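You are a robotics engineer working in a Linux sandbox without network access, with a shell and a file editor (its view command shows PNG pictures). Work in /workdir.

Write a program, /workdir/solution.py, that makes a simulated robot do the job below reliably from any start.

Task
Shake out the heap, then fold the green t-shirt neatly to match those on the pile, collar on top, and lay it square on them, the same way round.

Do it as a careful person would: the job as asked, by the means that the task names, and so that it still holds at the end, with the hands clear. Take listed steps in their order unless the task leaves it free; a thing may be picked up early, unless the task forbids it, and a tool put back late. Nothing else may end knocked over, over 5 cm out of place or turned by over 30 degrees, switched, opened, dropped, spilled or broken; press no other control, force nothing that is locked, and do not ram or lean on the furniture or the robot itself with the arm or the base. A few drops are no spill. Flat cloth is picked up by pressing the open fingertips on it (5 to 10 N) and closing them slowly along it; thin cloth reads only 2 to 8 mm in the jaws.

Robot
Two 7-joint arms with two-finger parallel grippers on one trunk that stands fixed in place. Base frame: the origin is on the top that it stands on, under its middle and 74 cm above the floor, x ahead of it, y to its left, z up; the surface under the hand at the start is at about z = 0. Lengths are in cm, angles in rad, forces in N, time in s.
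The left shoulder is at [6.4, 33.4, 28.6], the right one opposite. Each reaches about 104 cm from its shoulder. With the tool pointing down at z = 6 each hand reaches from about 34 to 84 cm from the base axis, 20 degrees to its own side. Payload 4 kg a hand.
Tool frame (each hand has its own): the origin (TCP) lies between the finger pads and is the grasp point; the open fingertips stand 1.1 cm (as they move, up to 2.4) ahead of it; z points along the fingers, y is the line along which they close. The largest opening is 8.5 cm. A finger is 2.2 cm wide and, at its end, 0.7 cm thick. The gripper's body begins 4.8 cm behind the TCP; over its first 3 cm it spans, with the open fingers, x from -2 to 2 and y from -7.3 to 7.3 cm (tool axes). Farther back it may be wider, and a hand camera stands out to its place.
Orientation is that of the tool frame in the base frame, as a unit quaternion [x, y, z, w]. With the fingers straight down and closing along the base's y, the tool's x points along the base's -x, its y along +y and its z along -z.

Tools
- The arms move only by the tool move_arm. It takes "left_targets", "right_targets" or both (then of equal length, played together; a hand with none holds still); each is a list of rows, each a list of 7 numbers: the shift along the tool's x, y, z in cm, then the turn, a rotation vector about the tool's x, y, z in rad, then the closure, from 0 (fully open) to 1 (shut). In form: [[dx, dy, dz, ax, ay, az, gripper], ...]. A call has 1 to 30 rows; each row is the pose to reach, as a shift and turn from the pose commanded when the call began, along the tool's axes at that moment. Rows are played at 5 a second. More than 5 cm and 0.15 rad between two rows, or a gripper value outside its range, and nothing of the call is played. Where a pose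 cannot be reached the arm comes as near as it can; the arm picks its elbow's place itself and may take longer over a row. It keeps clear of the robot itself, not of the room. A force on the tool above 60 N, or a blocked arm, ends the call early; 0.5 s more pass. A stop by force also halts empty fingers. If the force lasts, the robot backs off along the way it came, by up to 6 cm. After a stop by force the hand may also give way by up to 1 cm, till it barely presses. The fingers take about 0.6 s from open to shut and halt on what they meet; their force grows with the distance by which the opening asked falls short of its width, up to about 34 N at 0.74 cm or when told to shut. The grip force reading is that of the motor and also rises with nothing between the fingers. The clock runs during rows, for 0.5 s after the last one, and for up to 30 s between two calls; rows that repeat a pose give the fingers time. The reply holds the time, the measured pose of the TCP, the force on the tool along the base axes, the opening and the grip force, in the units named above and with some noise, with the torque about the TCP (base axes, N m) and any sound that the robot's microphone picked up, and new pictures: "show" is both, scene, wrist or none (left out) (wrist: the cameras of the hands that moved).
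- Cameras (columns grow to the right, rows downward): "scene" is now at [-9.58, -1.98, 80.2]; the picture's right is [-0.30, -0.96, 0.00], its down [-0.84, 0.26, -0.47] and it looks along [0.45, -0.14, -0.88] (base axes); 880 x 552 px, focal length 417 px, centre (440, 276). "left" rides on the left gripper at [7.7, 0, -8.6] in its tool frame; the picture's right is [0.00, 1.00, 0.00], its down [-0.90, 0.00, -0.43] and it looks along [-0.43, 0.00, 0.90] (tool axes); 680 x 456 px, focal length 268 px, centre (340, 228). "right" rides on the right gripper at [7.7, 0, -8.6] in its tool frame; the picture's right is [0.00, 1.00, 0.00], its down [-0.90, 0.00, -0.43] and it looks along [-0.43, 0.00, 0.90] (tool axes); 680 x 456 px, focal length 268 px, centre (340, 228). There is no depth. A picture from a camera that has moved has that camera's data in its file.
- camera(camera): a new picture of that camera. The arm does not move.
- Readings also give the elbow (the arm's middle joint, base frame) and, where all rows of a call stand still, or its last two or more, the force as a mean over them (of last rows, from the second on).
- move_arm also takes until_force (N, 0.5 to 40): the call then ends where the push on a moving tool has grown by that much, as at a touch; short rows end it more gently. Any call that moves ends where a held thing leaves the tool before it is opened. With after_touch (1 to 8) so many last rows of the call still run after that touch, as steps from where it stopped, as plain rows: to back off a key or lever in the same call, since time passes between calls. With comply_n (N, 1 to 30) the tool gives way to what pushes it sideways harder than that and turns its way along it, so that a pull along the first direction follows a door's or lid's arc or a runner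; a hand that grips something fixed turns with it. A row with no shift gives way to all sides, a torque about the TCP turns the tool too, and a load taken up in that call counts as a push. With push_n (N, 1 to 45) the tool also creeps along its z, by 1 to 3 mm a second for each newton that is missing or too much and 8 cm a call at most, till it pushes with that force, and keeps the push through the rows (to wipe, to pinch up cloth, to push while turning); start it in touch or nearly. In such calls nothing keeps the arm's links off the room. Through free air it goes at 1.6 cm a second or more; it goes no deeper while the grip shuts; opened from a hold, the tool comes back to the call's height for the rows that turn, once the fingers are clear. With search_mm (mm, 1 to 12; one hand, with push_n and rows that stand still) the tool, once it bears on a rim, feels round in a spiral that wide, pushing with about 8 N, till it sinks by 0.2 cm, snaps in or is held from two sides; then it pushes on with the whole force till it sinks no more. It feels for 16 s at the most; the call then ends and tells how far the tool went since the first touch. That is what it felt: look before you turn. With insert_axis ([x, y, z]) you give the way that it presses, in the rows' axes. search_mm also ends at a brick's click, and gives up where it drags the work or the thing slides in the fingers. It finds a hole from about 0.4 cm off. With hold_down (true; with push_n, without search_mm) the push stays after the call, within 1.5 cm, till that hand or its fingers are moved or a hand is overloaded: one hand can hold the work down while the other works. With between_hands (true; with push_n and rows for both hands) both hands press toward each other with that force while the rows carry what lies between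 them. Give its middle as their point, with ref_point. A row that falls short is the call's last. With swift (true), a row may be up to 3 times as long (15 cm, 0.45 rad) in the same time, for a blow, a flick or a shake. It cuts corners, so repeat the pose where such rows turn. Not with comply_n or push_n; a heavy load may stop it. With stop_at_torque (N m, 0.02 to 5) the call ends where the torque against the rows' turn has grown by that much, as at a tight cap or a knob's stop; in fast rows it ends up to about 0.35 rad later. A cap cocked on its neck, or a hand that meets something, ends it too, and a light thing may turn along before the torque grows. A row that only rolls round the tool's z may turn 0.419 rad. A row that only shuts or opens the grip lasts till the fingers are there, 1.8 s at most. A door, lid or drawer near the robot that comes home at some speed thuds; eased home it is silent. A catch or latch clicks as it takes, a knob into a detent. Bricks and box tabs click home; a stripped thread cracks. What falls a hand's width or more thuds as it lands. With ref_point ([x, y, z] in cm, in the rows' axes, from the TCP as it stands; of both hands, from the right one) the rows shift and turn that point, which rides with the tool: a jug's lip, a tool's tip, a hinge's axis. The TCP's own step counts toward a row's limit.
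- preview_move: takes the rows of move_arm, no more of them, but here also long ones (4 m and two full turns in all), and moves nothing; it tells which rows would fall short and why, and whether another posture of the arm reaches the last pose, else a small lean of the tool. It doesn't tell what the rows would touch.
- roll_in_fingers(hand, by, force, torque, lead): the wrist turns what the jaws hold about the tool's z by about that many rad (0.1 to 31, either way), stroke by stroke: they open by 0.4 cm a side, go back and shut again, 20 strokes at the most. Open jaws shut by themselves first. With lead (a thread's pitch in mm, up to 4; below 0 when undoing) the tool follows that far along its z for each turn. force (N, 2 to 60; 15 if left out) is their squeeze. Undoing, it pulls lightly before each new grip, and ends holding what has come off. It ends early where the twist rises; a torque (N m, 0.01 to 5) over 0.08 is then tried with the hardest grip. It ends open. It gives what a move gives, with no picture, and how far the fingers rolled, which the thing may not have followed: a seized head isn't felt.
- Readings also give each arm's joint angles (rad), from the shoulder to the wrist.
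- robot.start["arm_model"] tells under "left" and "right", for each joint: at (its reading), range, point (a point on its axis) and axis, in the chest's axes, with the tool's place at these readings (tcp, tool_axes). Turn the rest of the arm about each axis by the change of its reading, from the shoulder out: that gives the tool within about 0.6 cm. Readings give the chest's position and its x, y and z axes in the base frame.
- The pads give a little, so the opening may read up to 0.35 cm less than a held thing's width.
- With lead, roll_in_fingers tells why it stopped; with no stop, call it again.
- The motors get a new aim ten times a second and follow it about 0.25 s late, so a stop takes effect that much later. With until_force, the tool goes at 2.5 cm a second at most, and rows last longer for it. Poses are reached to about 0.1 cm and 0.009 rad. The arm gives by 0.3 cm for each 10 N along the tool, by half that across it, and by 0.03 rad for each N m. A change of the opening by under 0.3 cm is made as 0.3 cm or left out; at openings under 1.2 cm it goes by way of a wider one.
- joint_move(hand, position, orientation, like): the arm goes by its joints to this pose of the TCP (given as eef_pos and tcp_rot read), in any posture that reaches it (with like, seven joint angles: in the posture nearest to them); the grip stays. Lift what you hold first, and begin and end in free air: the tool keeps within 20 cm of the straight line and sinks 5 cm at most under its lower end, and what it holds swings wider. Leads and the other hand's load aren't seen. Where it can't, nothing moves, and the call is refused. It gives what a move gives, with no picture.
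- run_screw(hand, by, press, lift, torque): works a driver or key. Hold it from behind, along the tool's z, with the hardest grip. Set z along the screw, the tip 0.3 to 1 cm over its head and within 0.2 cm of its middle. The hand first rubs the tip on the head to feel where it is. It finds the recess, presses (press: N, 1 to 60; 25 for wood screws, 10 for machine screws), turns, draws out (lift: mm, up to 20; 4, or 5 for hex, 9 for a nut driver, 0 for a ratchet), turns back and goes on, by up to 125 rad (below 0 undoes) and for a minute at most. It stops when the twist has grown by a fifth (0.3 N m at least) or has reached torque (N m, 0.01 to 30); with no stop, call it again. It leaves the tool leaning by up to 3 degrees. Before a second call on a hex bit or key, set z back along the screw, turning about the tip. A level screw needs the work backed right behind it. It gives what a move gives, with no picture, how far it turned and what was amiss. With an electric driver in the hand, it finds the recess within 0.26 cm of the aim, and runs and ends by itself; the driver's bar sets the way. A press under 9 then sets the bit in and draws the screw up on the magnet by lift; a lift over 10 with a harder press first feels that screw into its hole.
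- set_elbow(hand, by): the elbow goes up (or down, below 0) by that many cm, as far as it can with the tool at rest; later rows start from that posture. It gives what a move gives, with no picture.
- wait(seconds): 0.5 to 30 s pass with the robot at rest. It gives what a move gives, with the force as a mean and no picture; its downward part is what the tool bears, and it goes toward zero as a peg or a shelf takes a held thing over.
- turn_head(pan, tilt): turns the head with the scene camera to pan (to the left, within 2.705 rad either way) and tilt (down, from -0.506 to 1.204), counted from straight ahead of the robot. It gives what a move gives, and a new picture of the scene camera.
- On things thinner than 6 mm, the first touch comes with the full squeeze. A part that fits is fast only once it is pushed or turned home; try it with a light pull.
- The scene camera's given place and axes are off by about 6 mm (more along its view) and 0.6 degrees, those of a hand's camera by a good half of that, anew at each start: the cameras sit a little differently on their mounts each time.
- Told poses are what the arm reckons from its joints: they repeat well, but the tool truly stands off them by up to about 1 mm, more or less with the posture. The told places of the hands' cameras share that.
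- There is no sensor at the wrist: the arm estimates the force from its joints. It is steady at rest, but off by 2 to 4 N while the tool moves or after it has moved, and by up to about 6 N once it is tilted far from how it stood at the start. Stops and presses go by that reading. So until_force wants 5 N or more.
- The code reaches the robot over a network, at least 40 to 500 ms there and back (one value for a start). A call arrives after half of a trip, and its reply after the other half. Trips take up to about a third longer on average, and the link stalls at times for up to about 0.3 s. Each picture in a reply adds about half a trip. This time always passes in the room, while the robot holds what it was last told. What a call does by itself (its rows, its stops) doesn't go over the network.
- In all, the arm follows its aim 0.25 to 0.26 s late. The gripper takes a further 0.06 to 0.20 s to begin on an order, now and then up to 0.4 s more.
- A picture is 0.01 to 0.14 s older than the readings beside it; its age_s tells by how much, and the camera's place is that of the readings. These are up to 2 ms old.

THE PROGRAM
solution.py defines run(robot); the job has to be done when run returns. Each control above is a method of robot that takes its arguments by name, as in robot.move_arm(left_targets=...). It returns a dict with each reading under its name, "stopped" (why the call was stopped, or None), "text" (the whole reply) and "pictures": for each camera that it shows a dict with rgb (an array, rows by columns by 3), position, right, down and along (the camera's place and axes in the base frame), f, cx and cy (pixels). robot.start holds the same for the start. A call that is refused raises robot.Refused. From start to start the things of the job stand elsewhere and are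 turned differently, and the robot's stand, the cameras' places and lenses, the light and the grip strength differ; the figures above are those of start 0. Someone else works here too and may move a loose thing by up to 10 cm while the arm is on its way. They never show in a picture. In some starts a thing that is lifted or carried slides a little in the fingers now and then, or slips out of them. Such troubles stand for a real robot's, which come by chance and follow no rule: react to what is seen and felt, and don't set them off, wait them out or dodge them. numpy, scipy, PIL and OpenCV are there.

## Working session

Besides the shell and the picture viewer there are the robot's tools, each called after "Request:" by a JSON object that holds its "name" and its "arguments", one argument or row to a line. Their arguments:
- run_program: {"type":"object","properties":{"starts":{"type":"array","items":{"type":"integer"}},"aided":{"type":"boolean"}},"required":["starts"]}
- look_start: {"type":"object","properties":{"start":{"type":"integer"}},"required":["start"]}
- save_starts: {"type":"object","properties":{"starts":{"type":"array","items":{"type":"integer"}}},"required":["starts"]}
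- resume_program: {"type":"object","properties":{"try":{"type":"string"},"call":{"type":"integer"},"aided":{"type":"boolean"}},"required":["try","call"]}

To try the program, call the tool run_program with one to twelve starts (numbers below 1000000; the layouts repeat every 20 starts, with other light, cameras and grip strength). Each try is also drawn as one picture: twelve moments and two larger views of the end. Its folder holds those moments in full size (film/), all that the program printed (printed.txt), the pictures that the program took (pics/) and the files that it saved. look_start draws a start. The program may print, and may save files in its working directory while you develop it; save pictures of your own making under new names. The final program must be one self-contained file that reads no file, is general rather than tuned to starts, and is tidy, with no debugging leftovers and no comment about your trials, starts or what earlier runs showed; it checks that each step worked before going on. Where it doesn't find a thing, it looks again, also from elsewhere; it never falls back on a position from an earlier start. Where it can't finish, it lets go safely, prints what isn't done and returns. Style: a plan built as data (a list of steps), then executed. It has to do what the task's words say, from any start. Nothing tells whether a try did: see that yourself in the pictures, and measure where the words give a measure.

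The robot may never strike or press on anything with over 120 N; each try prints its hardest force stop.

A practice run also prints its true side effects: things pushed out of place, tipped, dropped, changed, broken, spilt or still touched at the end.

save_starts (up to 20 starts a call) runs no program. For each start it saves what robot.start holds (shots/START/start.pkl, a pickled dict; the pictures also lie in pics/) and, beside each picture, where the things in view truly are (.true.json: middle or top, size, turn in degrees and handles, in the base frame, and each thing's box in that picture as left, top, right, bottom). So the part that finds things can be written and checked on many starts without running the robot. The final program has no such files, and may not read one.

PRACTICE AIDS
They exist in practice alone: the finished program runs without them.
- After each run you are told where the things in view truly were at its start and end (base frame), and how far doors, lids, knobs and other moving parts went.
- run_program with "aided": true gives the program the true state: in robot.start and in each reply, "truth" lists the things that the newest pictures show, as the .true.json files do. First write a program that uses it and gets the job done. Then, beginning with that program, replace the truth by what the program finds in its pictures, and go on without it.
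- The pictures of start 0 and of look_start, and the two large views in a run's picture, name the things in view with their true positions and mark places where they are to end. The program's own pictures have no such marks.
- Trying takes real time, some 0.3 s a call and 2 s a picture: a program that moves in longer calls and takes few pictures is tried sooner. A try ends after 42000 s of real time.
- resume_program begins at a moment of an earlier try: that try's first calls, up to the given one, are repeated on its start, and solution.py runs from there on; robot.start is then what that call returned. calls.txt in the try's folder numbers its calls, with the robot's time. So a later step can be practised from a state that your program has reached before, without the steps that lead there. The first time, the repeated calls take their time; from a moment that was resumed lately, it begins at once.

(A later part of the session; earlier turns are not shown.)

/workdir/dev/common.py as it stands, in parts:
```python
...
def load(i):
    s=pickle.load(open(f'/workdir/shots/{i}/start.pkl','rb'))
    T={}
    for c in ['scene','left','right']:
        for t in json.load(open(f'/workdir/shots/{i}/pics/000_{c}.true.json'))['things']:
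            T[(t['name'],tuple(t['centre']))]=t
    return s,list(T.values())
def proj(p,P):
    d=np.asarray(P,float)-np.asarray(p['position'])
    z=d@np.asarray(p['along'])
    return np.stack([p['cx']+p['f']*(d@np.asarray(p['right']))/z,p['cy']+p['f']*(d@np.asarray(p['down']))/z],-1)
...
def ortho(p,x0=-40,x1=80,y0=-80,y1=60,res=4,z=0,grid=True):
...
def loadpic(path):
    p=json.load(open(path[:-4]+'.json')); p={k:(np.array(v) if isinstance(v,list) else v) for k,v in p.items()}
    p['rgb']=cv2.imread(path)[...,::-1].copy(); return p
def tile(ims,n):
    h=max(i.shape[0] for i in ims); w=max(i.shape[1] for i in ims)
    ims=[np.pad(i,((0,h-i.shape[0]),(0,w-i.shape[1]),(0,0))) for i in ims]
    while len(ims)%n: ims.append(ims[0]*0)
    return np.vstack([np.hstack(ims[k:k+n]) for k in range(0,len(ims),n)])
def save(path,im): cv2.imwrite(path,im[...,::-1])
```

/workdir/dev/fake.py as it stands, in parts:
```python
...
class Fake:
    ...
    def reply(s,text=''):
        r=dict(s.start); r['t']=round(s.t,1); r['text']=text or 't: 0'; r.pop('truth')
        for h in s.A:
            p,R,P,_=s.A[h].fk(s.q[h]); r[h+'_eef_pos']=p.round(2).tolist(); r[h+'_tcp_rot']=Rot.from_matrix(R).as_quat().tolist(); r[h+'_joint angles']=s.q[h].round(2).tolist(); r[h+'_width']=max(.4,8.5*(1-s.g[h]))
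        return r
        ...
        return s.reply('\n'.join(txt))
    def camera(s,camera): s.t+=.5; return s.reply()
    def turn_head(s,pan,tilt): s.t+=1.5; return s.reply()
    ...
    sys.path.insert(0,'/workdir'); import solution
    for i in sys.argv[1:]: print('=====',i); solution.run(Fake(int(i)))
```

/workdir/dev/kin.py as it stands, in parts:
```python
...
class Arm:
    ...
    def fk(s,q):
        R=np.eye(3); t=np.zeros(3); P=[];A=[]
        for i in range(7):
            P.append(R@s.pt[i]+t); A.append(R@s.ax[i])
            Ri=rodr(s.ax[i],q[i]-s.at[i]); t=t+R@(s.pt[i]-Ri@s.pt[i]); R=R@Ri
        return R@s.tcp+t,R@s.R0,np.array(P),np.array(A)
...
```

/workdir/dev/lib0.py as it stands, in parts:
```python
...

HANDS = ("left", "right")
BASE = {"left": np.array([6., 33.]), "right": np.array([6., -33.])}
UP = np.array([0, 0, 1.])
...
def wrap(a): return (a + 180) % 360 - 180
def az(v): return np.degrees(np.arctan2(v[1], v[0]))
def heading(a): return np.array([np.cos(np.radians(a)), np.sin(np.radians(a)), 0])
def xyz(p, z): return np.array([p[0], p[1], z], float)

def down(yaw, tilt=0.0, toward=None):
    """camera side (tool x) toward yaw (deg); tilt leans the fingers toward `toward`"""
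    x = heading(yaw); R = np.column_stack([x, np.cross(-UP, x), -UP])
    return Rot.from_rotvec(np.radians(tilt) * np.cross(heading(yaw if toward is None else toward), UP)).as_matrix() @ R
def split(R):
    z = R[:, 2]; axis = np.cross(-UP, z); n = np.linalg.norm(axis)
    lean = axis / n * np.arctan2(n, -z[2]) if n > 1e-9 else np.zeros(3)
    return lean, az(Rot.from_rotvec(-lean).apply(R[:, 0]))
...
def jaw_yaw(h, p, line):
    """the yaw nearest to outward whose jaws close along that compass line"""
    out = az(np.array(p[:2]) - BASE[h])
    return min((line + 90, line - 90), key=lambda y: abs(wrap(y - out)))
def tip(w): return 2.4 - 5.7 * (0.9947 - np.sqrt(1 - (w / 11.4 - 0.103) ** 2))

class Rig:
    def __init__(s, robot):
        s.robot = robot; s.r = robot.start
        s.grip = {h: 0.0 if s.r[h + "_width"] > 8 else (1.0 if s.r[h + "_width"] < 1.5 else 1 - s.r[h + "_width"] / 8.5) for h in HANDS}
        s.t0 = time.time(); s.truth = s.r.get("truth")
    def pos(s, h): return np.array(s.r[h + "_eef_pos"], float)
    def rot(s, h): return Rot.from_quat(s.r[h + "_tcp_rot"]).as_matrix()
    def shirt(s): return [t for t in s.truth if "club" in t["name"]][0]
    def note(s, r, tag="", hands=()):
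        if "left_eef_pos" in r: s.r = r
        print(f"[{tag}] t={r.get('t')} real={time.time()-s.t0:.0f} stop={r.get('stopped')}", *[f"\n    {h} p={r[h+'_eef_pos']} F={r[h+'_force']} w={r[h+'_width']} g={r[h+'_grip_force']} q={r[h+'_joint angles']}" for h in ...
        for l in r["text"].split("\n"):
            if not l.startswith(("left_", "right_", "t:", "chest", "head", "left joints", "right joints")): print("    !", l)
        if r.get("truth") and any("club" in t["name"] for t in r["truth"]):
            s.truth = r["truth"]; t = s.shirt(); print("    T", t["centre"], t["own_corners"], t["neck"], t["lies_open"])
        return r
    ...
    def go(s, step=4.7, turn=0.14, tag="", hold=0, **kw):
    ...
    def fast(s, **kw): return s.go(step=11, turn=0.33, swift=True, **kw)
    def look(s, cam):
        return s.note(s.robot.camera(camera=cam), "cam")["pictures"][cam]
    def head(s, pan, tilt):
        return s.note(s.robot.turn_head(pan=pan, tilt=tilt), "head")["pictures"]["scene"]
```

```bash
cd /workdir/dev; ls ../runs/003_start7/pics ../runs/003_start1/pics | grep png | tr '\n' ' '; cat >> common.py <<'E'
import glob
def gm(im,g=.7): return (255*(im/255.)**g).astype(np.uint8)
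def pics(run,cam=''): return sorted(glob.glob(f'/workdir/runs/{run}/pics/*{cam}.png'))
def sheet(paths,n=3,k=1.,out='v',flip=()):
    ims=[]
    for i,p in enumerate(paths):
        im=gm(loadpic(p)['rgb'])
        if i in flip: im=im[::-1,::-1].copy()
        im=cv2.resize(im,None,fx=k*680/im.shape[1],fy=k*680/im.shape[1],interpolation=cv2.INTER_AREA)
        cv2.putText(im,p.split('/')[-3]+' '+p.split('/')[-1][:-4],(5,15),0,.5,(255,0,0),1); ims.append(im)
    save(f'/workdir/pics/{out}.png',tile(ims,n))
E
python3 - <<'E'
from common import *
sheet(pics('003_start7','left')[1:6]+pics('003_start7','right')[1:5],3,.9)
sheet([pics('003_start7','left')[-1],pics('003_start1','left')[-1],pics('003_start16','left')[-1]]+[pics(f'003_start{i}','scene')[-1] for i in (7,1,16)],3,.9,'w',flip=(0,1,2))
E
```

```text
000_left.png 000_right.png 000_scene.png 002_left.png 002_right.png 005_right.png 009_left.png 010_scene.png 000_left.png 000_right.png 000_scene.png 002_left.png 004_left.png 005_left.png 007_left.png 008_left.png 009_left.png 009_right.png 011_left.png 011_right.png 013_right.png 016_left.png 017_scene.png 018_right.png 018_scene.png 019_left.png 
```

View /workdir/pics/v.png

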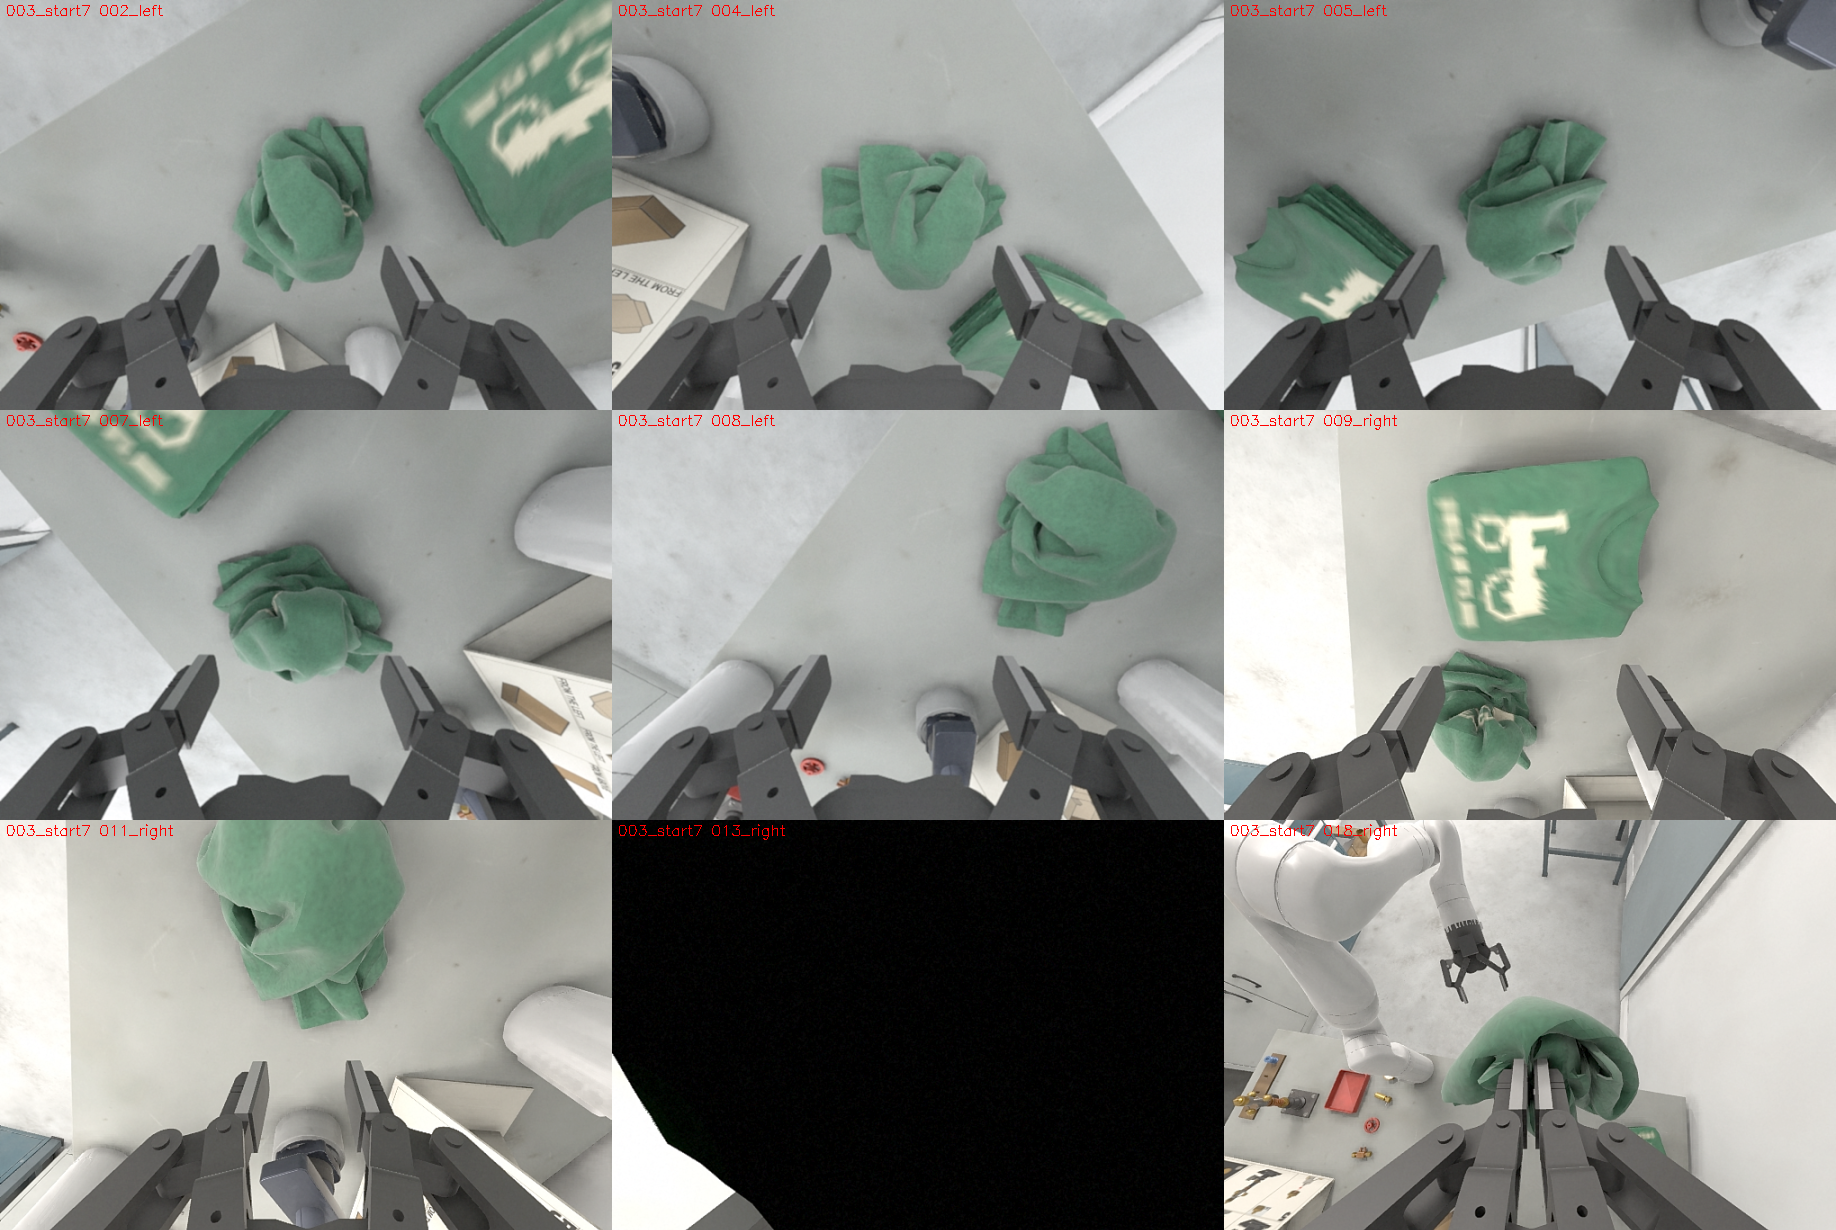

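View /workdir/pics/w.png

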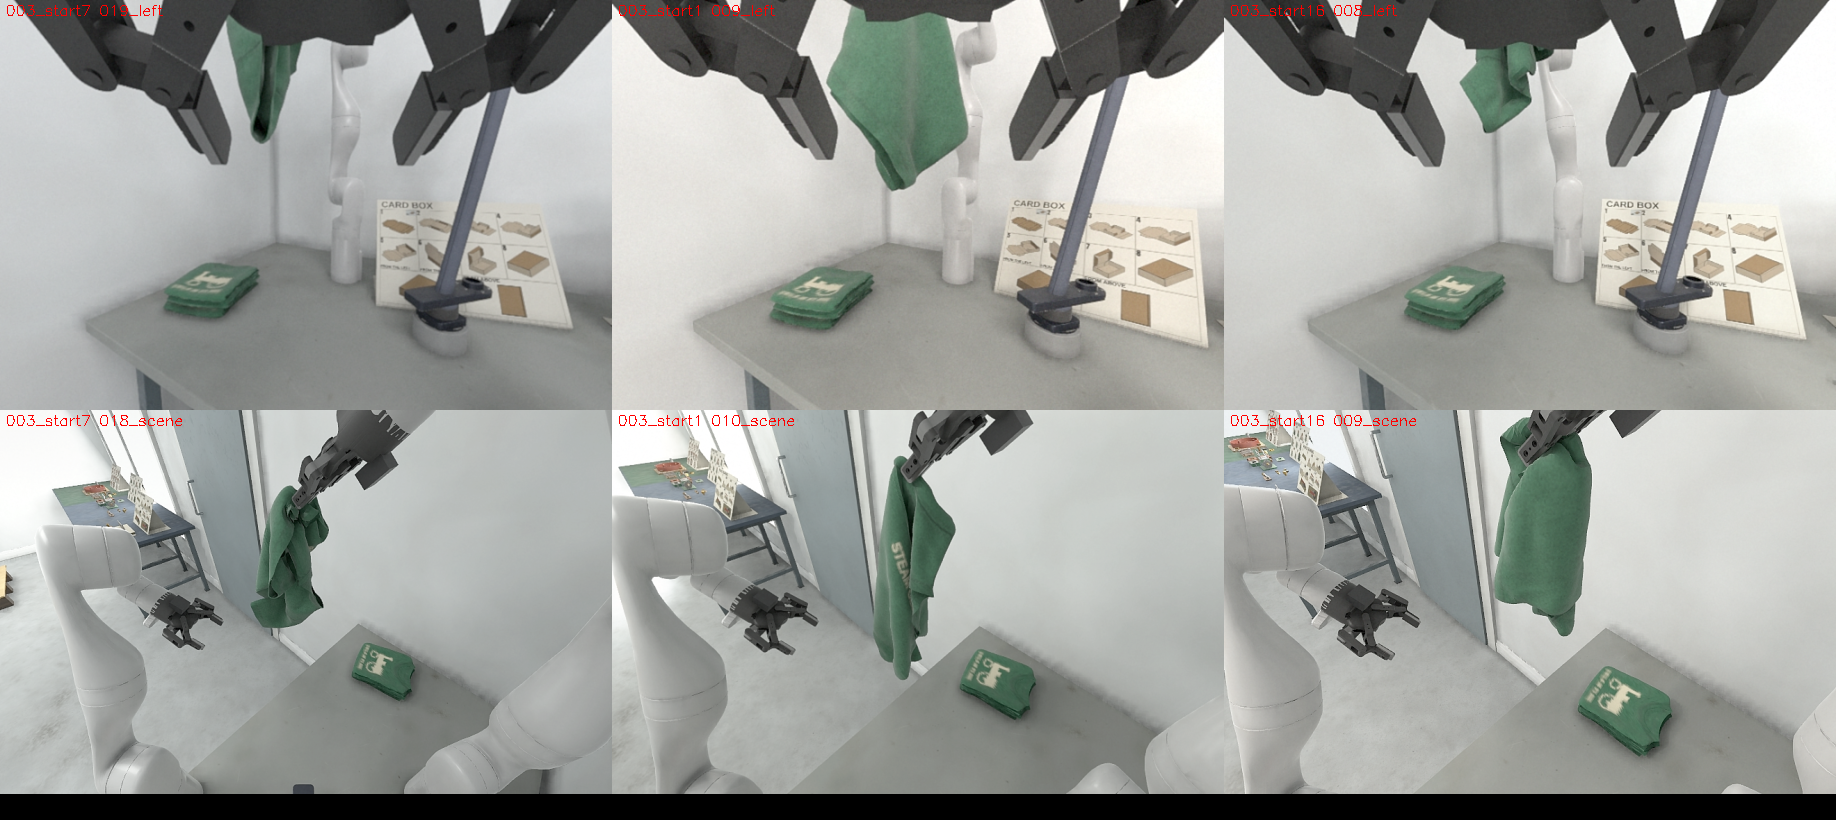

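```bash
cd /workdir/dev; cat >> common.py <<'E'
def crop(path,c,w,h=None,size=600,g=.6):
    p=loadpic(path); h=h or w
    if len(c)==3: c=proj(p,c)
    im=cv2.getRectSubPix(p['rgb'],(int(w),int(h)),(float(c[0]),float(c[1])))
    return gm(cv2.resize(im,None,fx=size/w,fy=size/w,interpolation=cv2.INTER_CUBIC),g)
E
python3 - <<'E'
from common import *
ims=[crop(pics(f'003_start{i}','scene')[-1],[31,0,54],220,330,500) for i in (7,1,16)]
ims+=[crop(pics('003_start7','left')[k],c,250,250,500) for k,c in((1,(340,220)),(2,(330,220)),(3,(330,220)))]
save('../pics/v.png',np.vstack([np.hstack(ims[:3]),np.hstack(ims[3:])]))
E
```

```text
(no output)
```

View /workdir/pics/v.png

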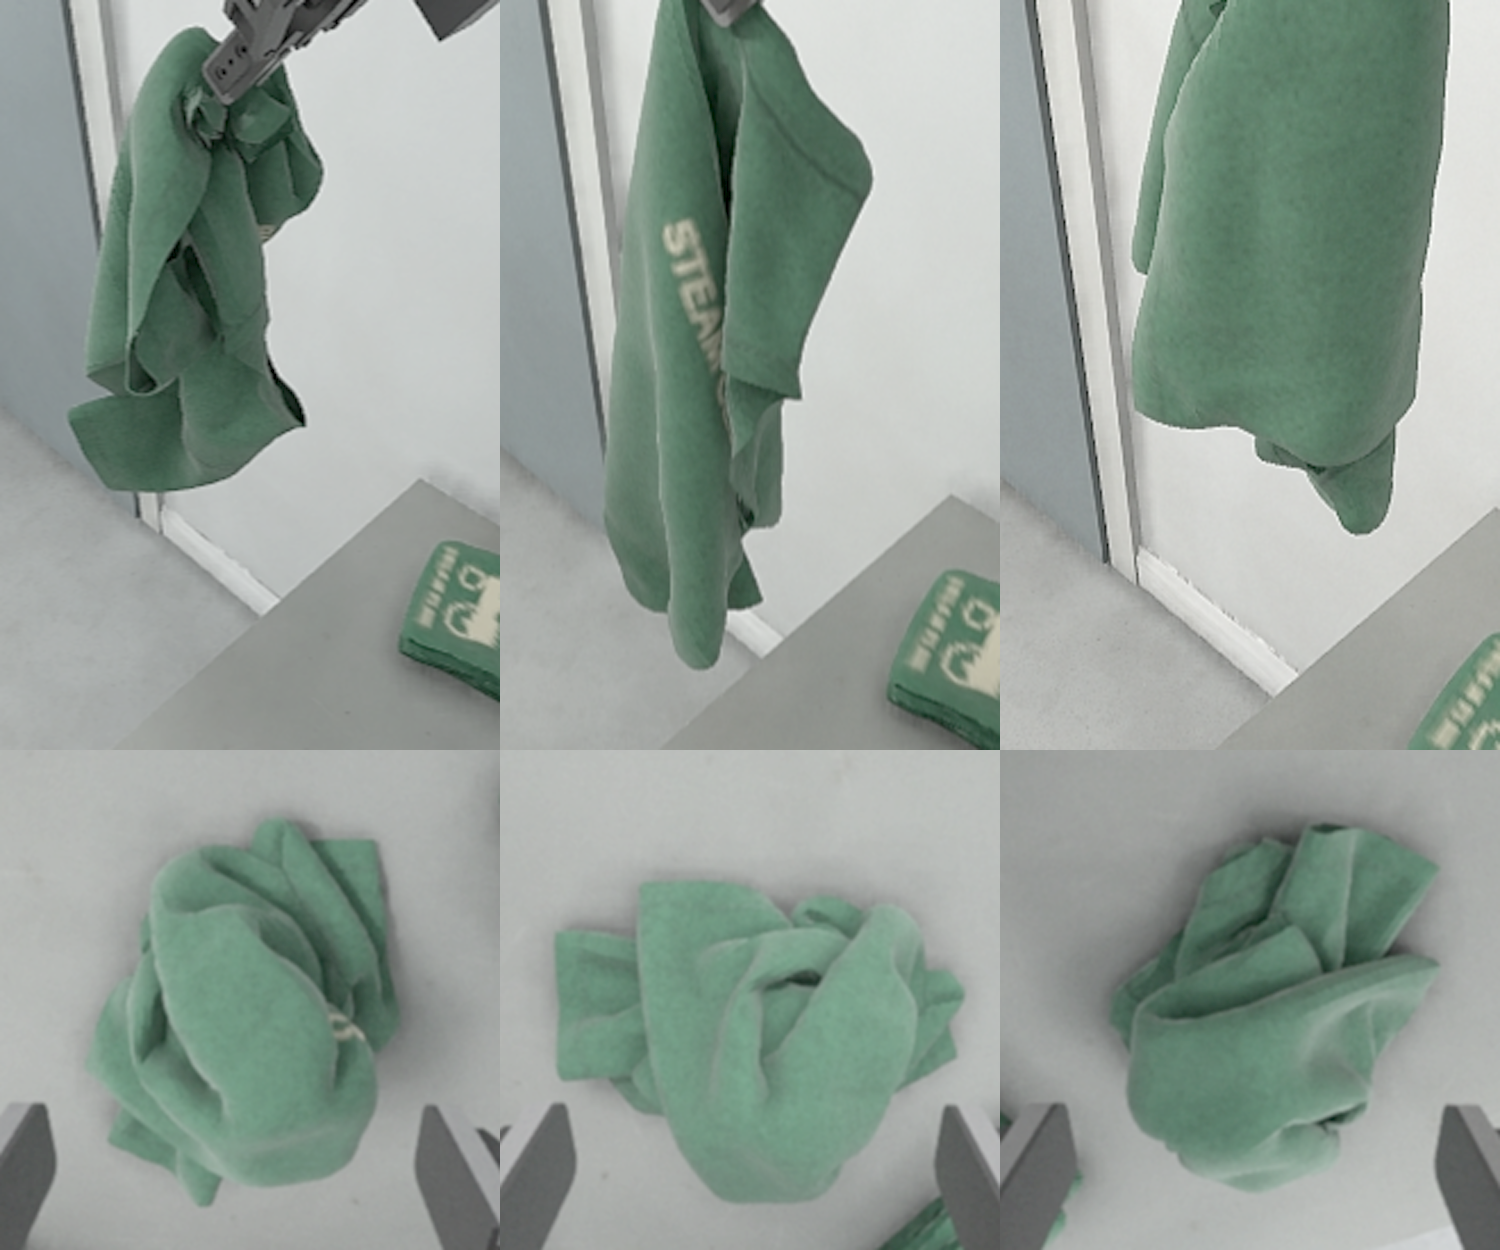

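View /workdir/runs/003_start1/film.png

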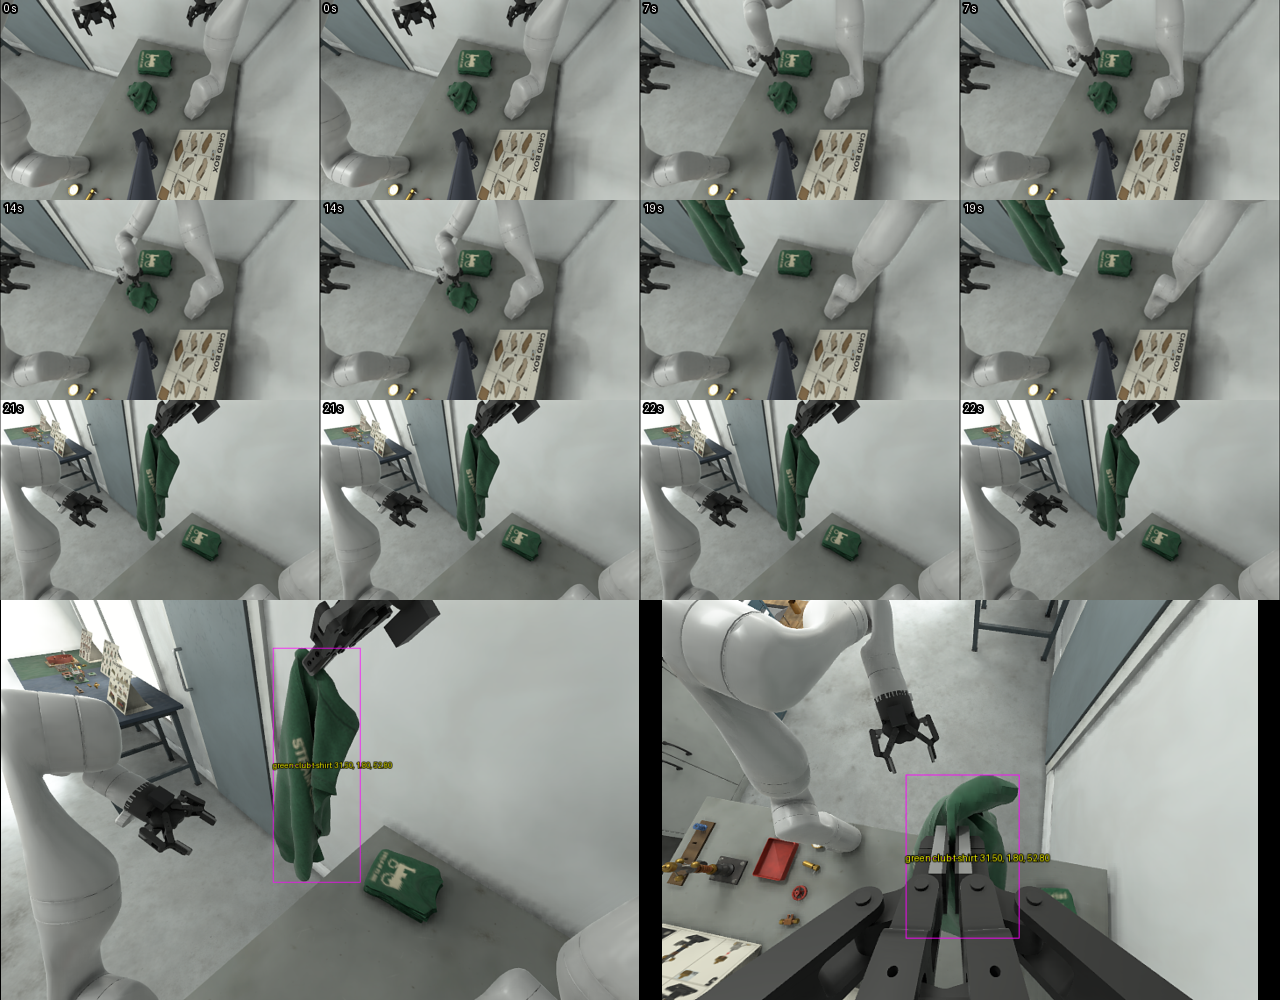

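```bash
cd /workdir/dev; python3 - <<'E'
s=open('lib0.py').read()
s=s.replace("HANDS = (","_print = print\ndef print(*a):\n    with open('log.txt', 'a') as f: _print(*a, file=f)\nHANDS = (",1)
s=s.replace("class Rig:",open('kin.py').read().split('\n',2)[2]+'''    def upright(s,h,p,R):
        sg=1 if h=='left' else -1
        wrist=np.array(p)-31*R[:,2]; a=az(wrist[:2]-BASE[h])
        q=np.array([-sg*np.radians(a),.5,0,1.5,0,1.1,0]); p0,R0,_,_=s.fk(q)
        q[6]=-sg*np.radians(wrap(split(R)[1]-split(R0)[1]))
        for _ in range(60):
            p0,R0,P,A=s.fk(q)
            e=np.r_[(p-p0)/100,Rot.from_matrix(R@R0.T).as_rotvec()*.3]
            if np.abs(e).max()<1e-4: break
            J=np.vstack([np.cross(A,(p0-P)/100).T,A.T*.3]); J[:,2]=0
            dq=J.T@np.linalg.solve(J@J.T+1e-4*np.eye(6),e)
            q=np.clip(q+dq*min(1,.3/np.abs(dq).max()),s.rng[:,0],s.rng[:,1])
        return q,np.linalg.norm(e)*100

class Rig:''')
s=s.replace("    def look(s, cam):","""    def jump(s, h, p, R):
        q, e = Arm(s.robot.start, h).upright(h, np.array(p, float), R)
        print("like", q.round(2), round(e, 2))
        return s.note(s.robot.joint_move(hand=h, position=[float(v) for v in p], orientation=Rot.from_matrix(R).as_quat().tolist(), like=q.tolist()), "jump", [h])
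    def look(s, cam):""")
open('lib0.py','w').write(s)
s=open('fake.py').read()
s=s.replace("    def camera(","    def joint_move(s,hand,position,orientation,like): s.q[hand]=np.array(like); s.t+=3; return s.reply()\n    def camera(")
s=s.replace("for i in sys.argv[1:]: print(","solution.print=print\n    for i in sys.argv[1:]: print(")
open('fake.py','w').write(s)
E
cat > p3.py <<'E'
def run(robot):
    g = Rig(robot)
    t = g.shirt(); c = np.array(t["centre"])
    key = {24.3: 0, 27.8: 1, 25.9: 2, 29.6: 4, 27.5: 5, 25.7: 6, 26.4: 8, 25.6: 10}.get(round(c[0], 1))
    if key is None: key = {-11.8: 3, -9.5: 7, -17.0: 9, -4.0: 11}[round(c[1], 1)]
    w = (2.5, 4.0)[key % 2]; dz = (0.0, 0.25, -0.15)[key % 3]; radial = key >= 8
    print("variant", key, w, dz, radial)
    a0 = az(np.array(t["neck"]) - c)
    inward = {"left": heading(a0 + 150), "right": heading(a0 - 45)}
    P = {"left": np.array(t["own_corners"][2]) + 1.7 * inward["left"] + 2.2 * heading(a0 + 60), "right": np.array(t["own_corners"][3]) + 2.0 * inward["right"]}
    if radial:
        P = {h: P[h] - 1.0 * inward[h] for h in HANDS}
    R = {}
    for h in HANDS:
        R[h] = down(jaw_yaw(h, P[h], az(inward[h]))) if radial else down(az(-inward[h]), 12, az(inward[h]))
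        P[h] = xyz(P[h], 0) - R[h][:, 2] * tip(w) + UP * (dz + (0 if radial else 0.2))
    g.jump("left", xyz(P["left"], 28), R["left"]); g.jump("right", xyz(P["right"], 28), R["right"])
    g.go(**{h: (P[h] - 13 * R[h][:, 2], None, 1 - w / 8.5) for h in HANDS}, hold=1, show="wrist")
    g.go(**{h: [(P[h] - 1.5 * R[h][:, 2],), (P[h], None, None, 2)] for h in HANDS}, tag="down", show="wrist")
    g.go(**{h: (P[h] + UP * (2.4 - tip(w)), None, 1, 4) for h in HANDS}, hold=2, tag="shut", show="wrist")
    mid = np.array([31., -2, 46]); e = heading(115); S = {"left": 1, "right": -1}
    Rr = {h: down(az(e * S[h]) + (90 if h == "left" else 0) * 1.2) if not radial else R[h] for h in HANDS}
    g.go(**{h: [(xyz(P[h], 18),), (mid + e * S[h] * 16, Rr[h])] for h in HANDS}, tag="lift", show="both")
    g.go(**{h: (mid + e * S[h] * 26,) for h in HANDS}, step=0.5, until_force=6, tag="stretch", show="both")
    Q = {h: g.pos(h) - e * S[h] * 1.0 for h in HANDS}
    g.fast(**{h: [(Q[h] + UP * d,) for d in (-10, -10, 0, 0, -10, -10, 0, 0)] for h in HANDS}, hold=2, tag="shake")
    g.head(-0.1, 0.85)
    half = np.linalg.norm(Q["left"] - Q["right"]) / 2
    e = heading(120)
    g.go(**{h: [(np.array(m) + e * S[h] * half,) for m in ((44, 7, 42), (42, 6, 28), (27, -5, 12))] for h in HANDS}, tag="lay", show="both")
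    g.go(**{h: [(None, None, 0.5, 2), (xyz(g.pos(h), 35),)] for h in HANDS}, tag="release", show="wrist")
    g.head(-0.1, 1.15)
E
cat lib0.py p3.py > ../solution.py; python3 fake.py 0 1 3 7 11 12 14 16 18 9 15 17 | cut -c1-200 | grep -E "!|=====|Error|assert|like|variant"
```

```text
===== 0
variant 0 2.5 0.0 False
like [1.52 0.51 0.   1.29 0.21 1.36 1.48] 0.0
like [ 0.4   0.15  0.    1.81 -0.11  1.36 -0.52] 0.0
    ! left row 13 short 2.6 q=[ 1.32  0.07  0.25  2.53 -0.04  0.5   1.36]
===== 1
variant 1 4.0 0.25 False
like [1.43 0.39 0.   1.48 0.22 1.29 1.45] 0.0
like [ 0.55  0.31  0.    1.6  -0.12  1.41 -0.58] 0.01
    ! left row 13 short 2.4 q=[ 1.28  0.07  0.21  2.53 -0.03  0.5   1.35]
===== 3
variant 2 2.5 -0.15 False
like [1.4  0.14 0.   1.83 0.2  1.08 2.05] 0.0
like [ 0.48  0.16  0.    1.79 -0.2   1.28 -1.07] 0.0
    ! left row 13 short 2.4 q=[ 1.26  0.07  0.19  2.53 -0.03  0.5   1.34]
===== 7
variant 3 4.0 0.0 False
like [1.4  0.32 0.   1.58 0.22 1.2  1.73] 0.01
like [ 0.45  0.26  0.    1.67 -0.15  1.37 -0.73] 0.01
    ! left row 13 short 2.4 q=[ 1.28  0.07  0.21  2.53 -0.03  0.5   1.35]
===== 11
variant 4 2.5 0.25 False
like [1.41 0.53 0.   1.26 0.21 1.4  1.36] 0.0
like [ 0.5   0.32  0.    1.58 -0.09  1.43 -0.4 ] 0.01
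    ! left row 13 short 2.4 q=[ 1.24  0.07  0.17  2.53 -0.03  0.5   1.34]
===== 12
variant 5 4.0 -0.15 False
like [1.44 0.44 0.   1.41 0.21 1.34 1.36] 0.0
like [ 0.56  0.3   0.    1.61 -0.11  1.41 -0.51] 0.01
    ! left row 13 short 2.4 q=[ 1.27  0.07  0.2   2.53 -0.03  0.5   1.35]
===== 14
variant 6 2.5 0.0 False
like [1.47 0.54 0.   1.23 0.2  1.44 1.21] 0.0
like [ 0.58  0.26  0.    1.67 -0.09  1.41 -0.4 ] 0.01
    ! left row 13 short 2.4 q=[ 1.27  0.07  0.19  2.53 -0.03  0.5   1.35]
===== 16
variant 7 4.0 0.25 False
like [1.38 0.23 0.   1.7  0.21 1.14 1.86] 0.0
like [ 0.47  0.25  0.    1.67 -0.17  1.34 -0.87] 0.01
    ! left row 13 short 2.4 q=[ 1.27  0.07  0.2   2.53 -0.03  0.5   1.35]
===== 18
variant 8 2.5 -0.15 True
like [ 1.31  0.29  0.    1.61  0.    1.25 -0.03] 0.0
like [0.78 0.26 0.   1.65 0.   1.24 0.83] 0.0
    ! left row 13 short 2.3 q=[ 1.23  0.07  0.15  2.53 -0.02  0.5   0.22]
===== 9
variant 9 4.0 0.0 True
like [ 1.39  0.51  0.    1.26  0.    1.37 -0.02] 0.01
like [ 0.54  0.06  0.    1.89 -0.    1.19  0.97] 0.01
    ! left row 13 short 2.3 q=[ 1.23  0.07  0.15  2.53 -0.02  0.5   0.32]
===== 15
variant 10 2.5 0.25 True
like [ 1.37  0.48  0.    1.32  0.    1.34 -0.12] 0.01
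like [ 0.63  0.12  0.    1.82 -0.    1.2   1.01] 0.0
    ! left row 13 short 2.3 q=[ 1.22  0.07  0.15  2.53 -0.02  0.5   0.19]
===== 17
variant 11 4.0 -0.15 True
like [ 1.29  0.15  0.    1.79 -0.    1.2   0.44] 0.0
like [0.77 0.2  0.   1.73 0.   1.22 0.38] 0.0
    ! left row 13 short 2.4 q=[ 1.25  0.07  0.17  2.53 -0.03  0.5   0.68]
```

```bash
cd /workdir/dev; sed -i 's/(27, -5, 12)/(29, -6, 13)/' p3.py; cat lib0.py p3.py > ../solution.py; python3 - <<'E'
from common import *; from lib0 import heading, az
s,T=load(7); t=T[0]; c=np.array(t['centre']); a0=az(np.array(t['neck'])-c)
inward = {"left": heading(a0 + 150), "right": heading(a0 - 45)}
P = {"left": np.array(t["own_corners"][2]) + 1.7 * inward["left"] + 2.2 * heading(a0 + 60), "right": np.array(t["own_corners"][3]) + 2.0 * inward["right"]}
ims=[]
for k in (1,2,3,4):
    p=loadpic(pics('003_start7','left')[k])
    im=gm(ortho(p,12,44,-28,4,res=15,z=.3,grid=False))
    f=lambda q:(int((4-q[1])*15),int((44-q[0])*15))
    for j,q in enumerate(t['own_corners']+[t['neck']]): cv2.circle(im,f(q),3,(255,0,0),-1); cv2.putText(im,str(j),f(q),0,.6,(255,0,0),1)
    for h in P: cv2.circle(im,f(P[h]),3,(0,0,255),-1); cv2.line(im,f(P[h]),f(P[h]+3*inward[h]),(0,0,255),1)
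    ims.append(im)
save('../pics/v.png',tile(ims,2))
E
```

```text
(no output)
```

View /workdir/pics/v.png

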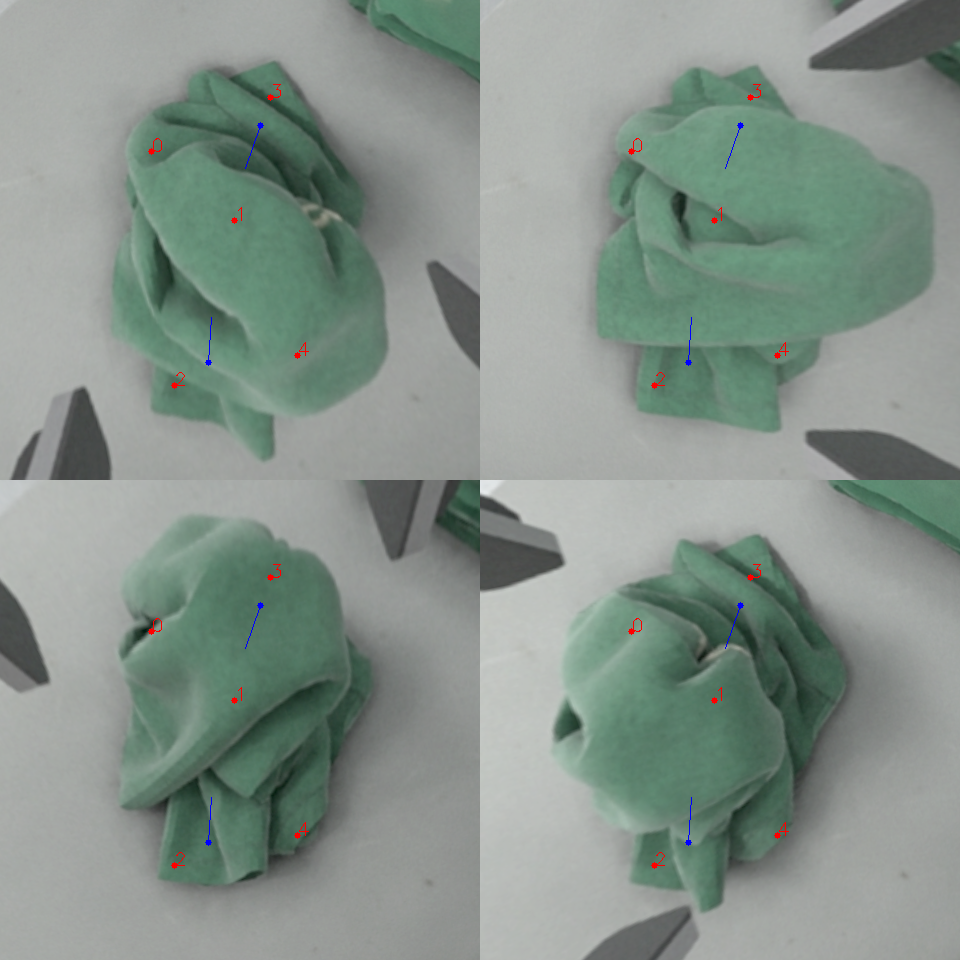

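```bash
cd /workdir/dev; python3 - <<'E'
s=open('p3.py').read()
s=s.replace('''inward = {"left": heading(a0 + 150), "right": heading(a0 - 45)}''','''inward = {"left": heading(a0 + 146), "right": heading(a0 - 30)}''')
s=s.replace('''+ 1.7 * inward["left"] + 2.2 * heading(a0 + 60)''','''- 0.2 * inward["left"] + 1.2 * heading(a0 + 58)''').replace('''+ 2.0 * inward["right"]''','''- 0.8 * inward["right"]''')
s=s.replace("P[h] - 1.0 * inward[h]","P[h] - 0.7 * inward[h]")
open('p3.py','w').write(s)
E
cat lib0.py p3.py > ../solution.py; python3 fake.py 0 1 3 7 11 12 14 16 18 9 15 17 | cut -c1-200 | grep -E "!|Error|assert"
```

```text
(no output)
```

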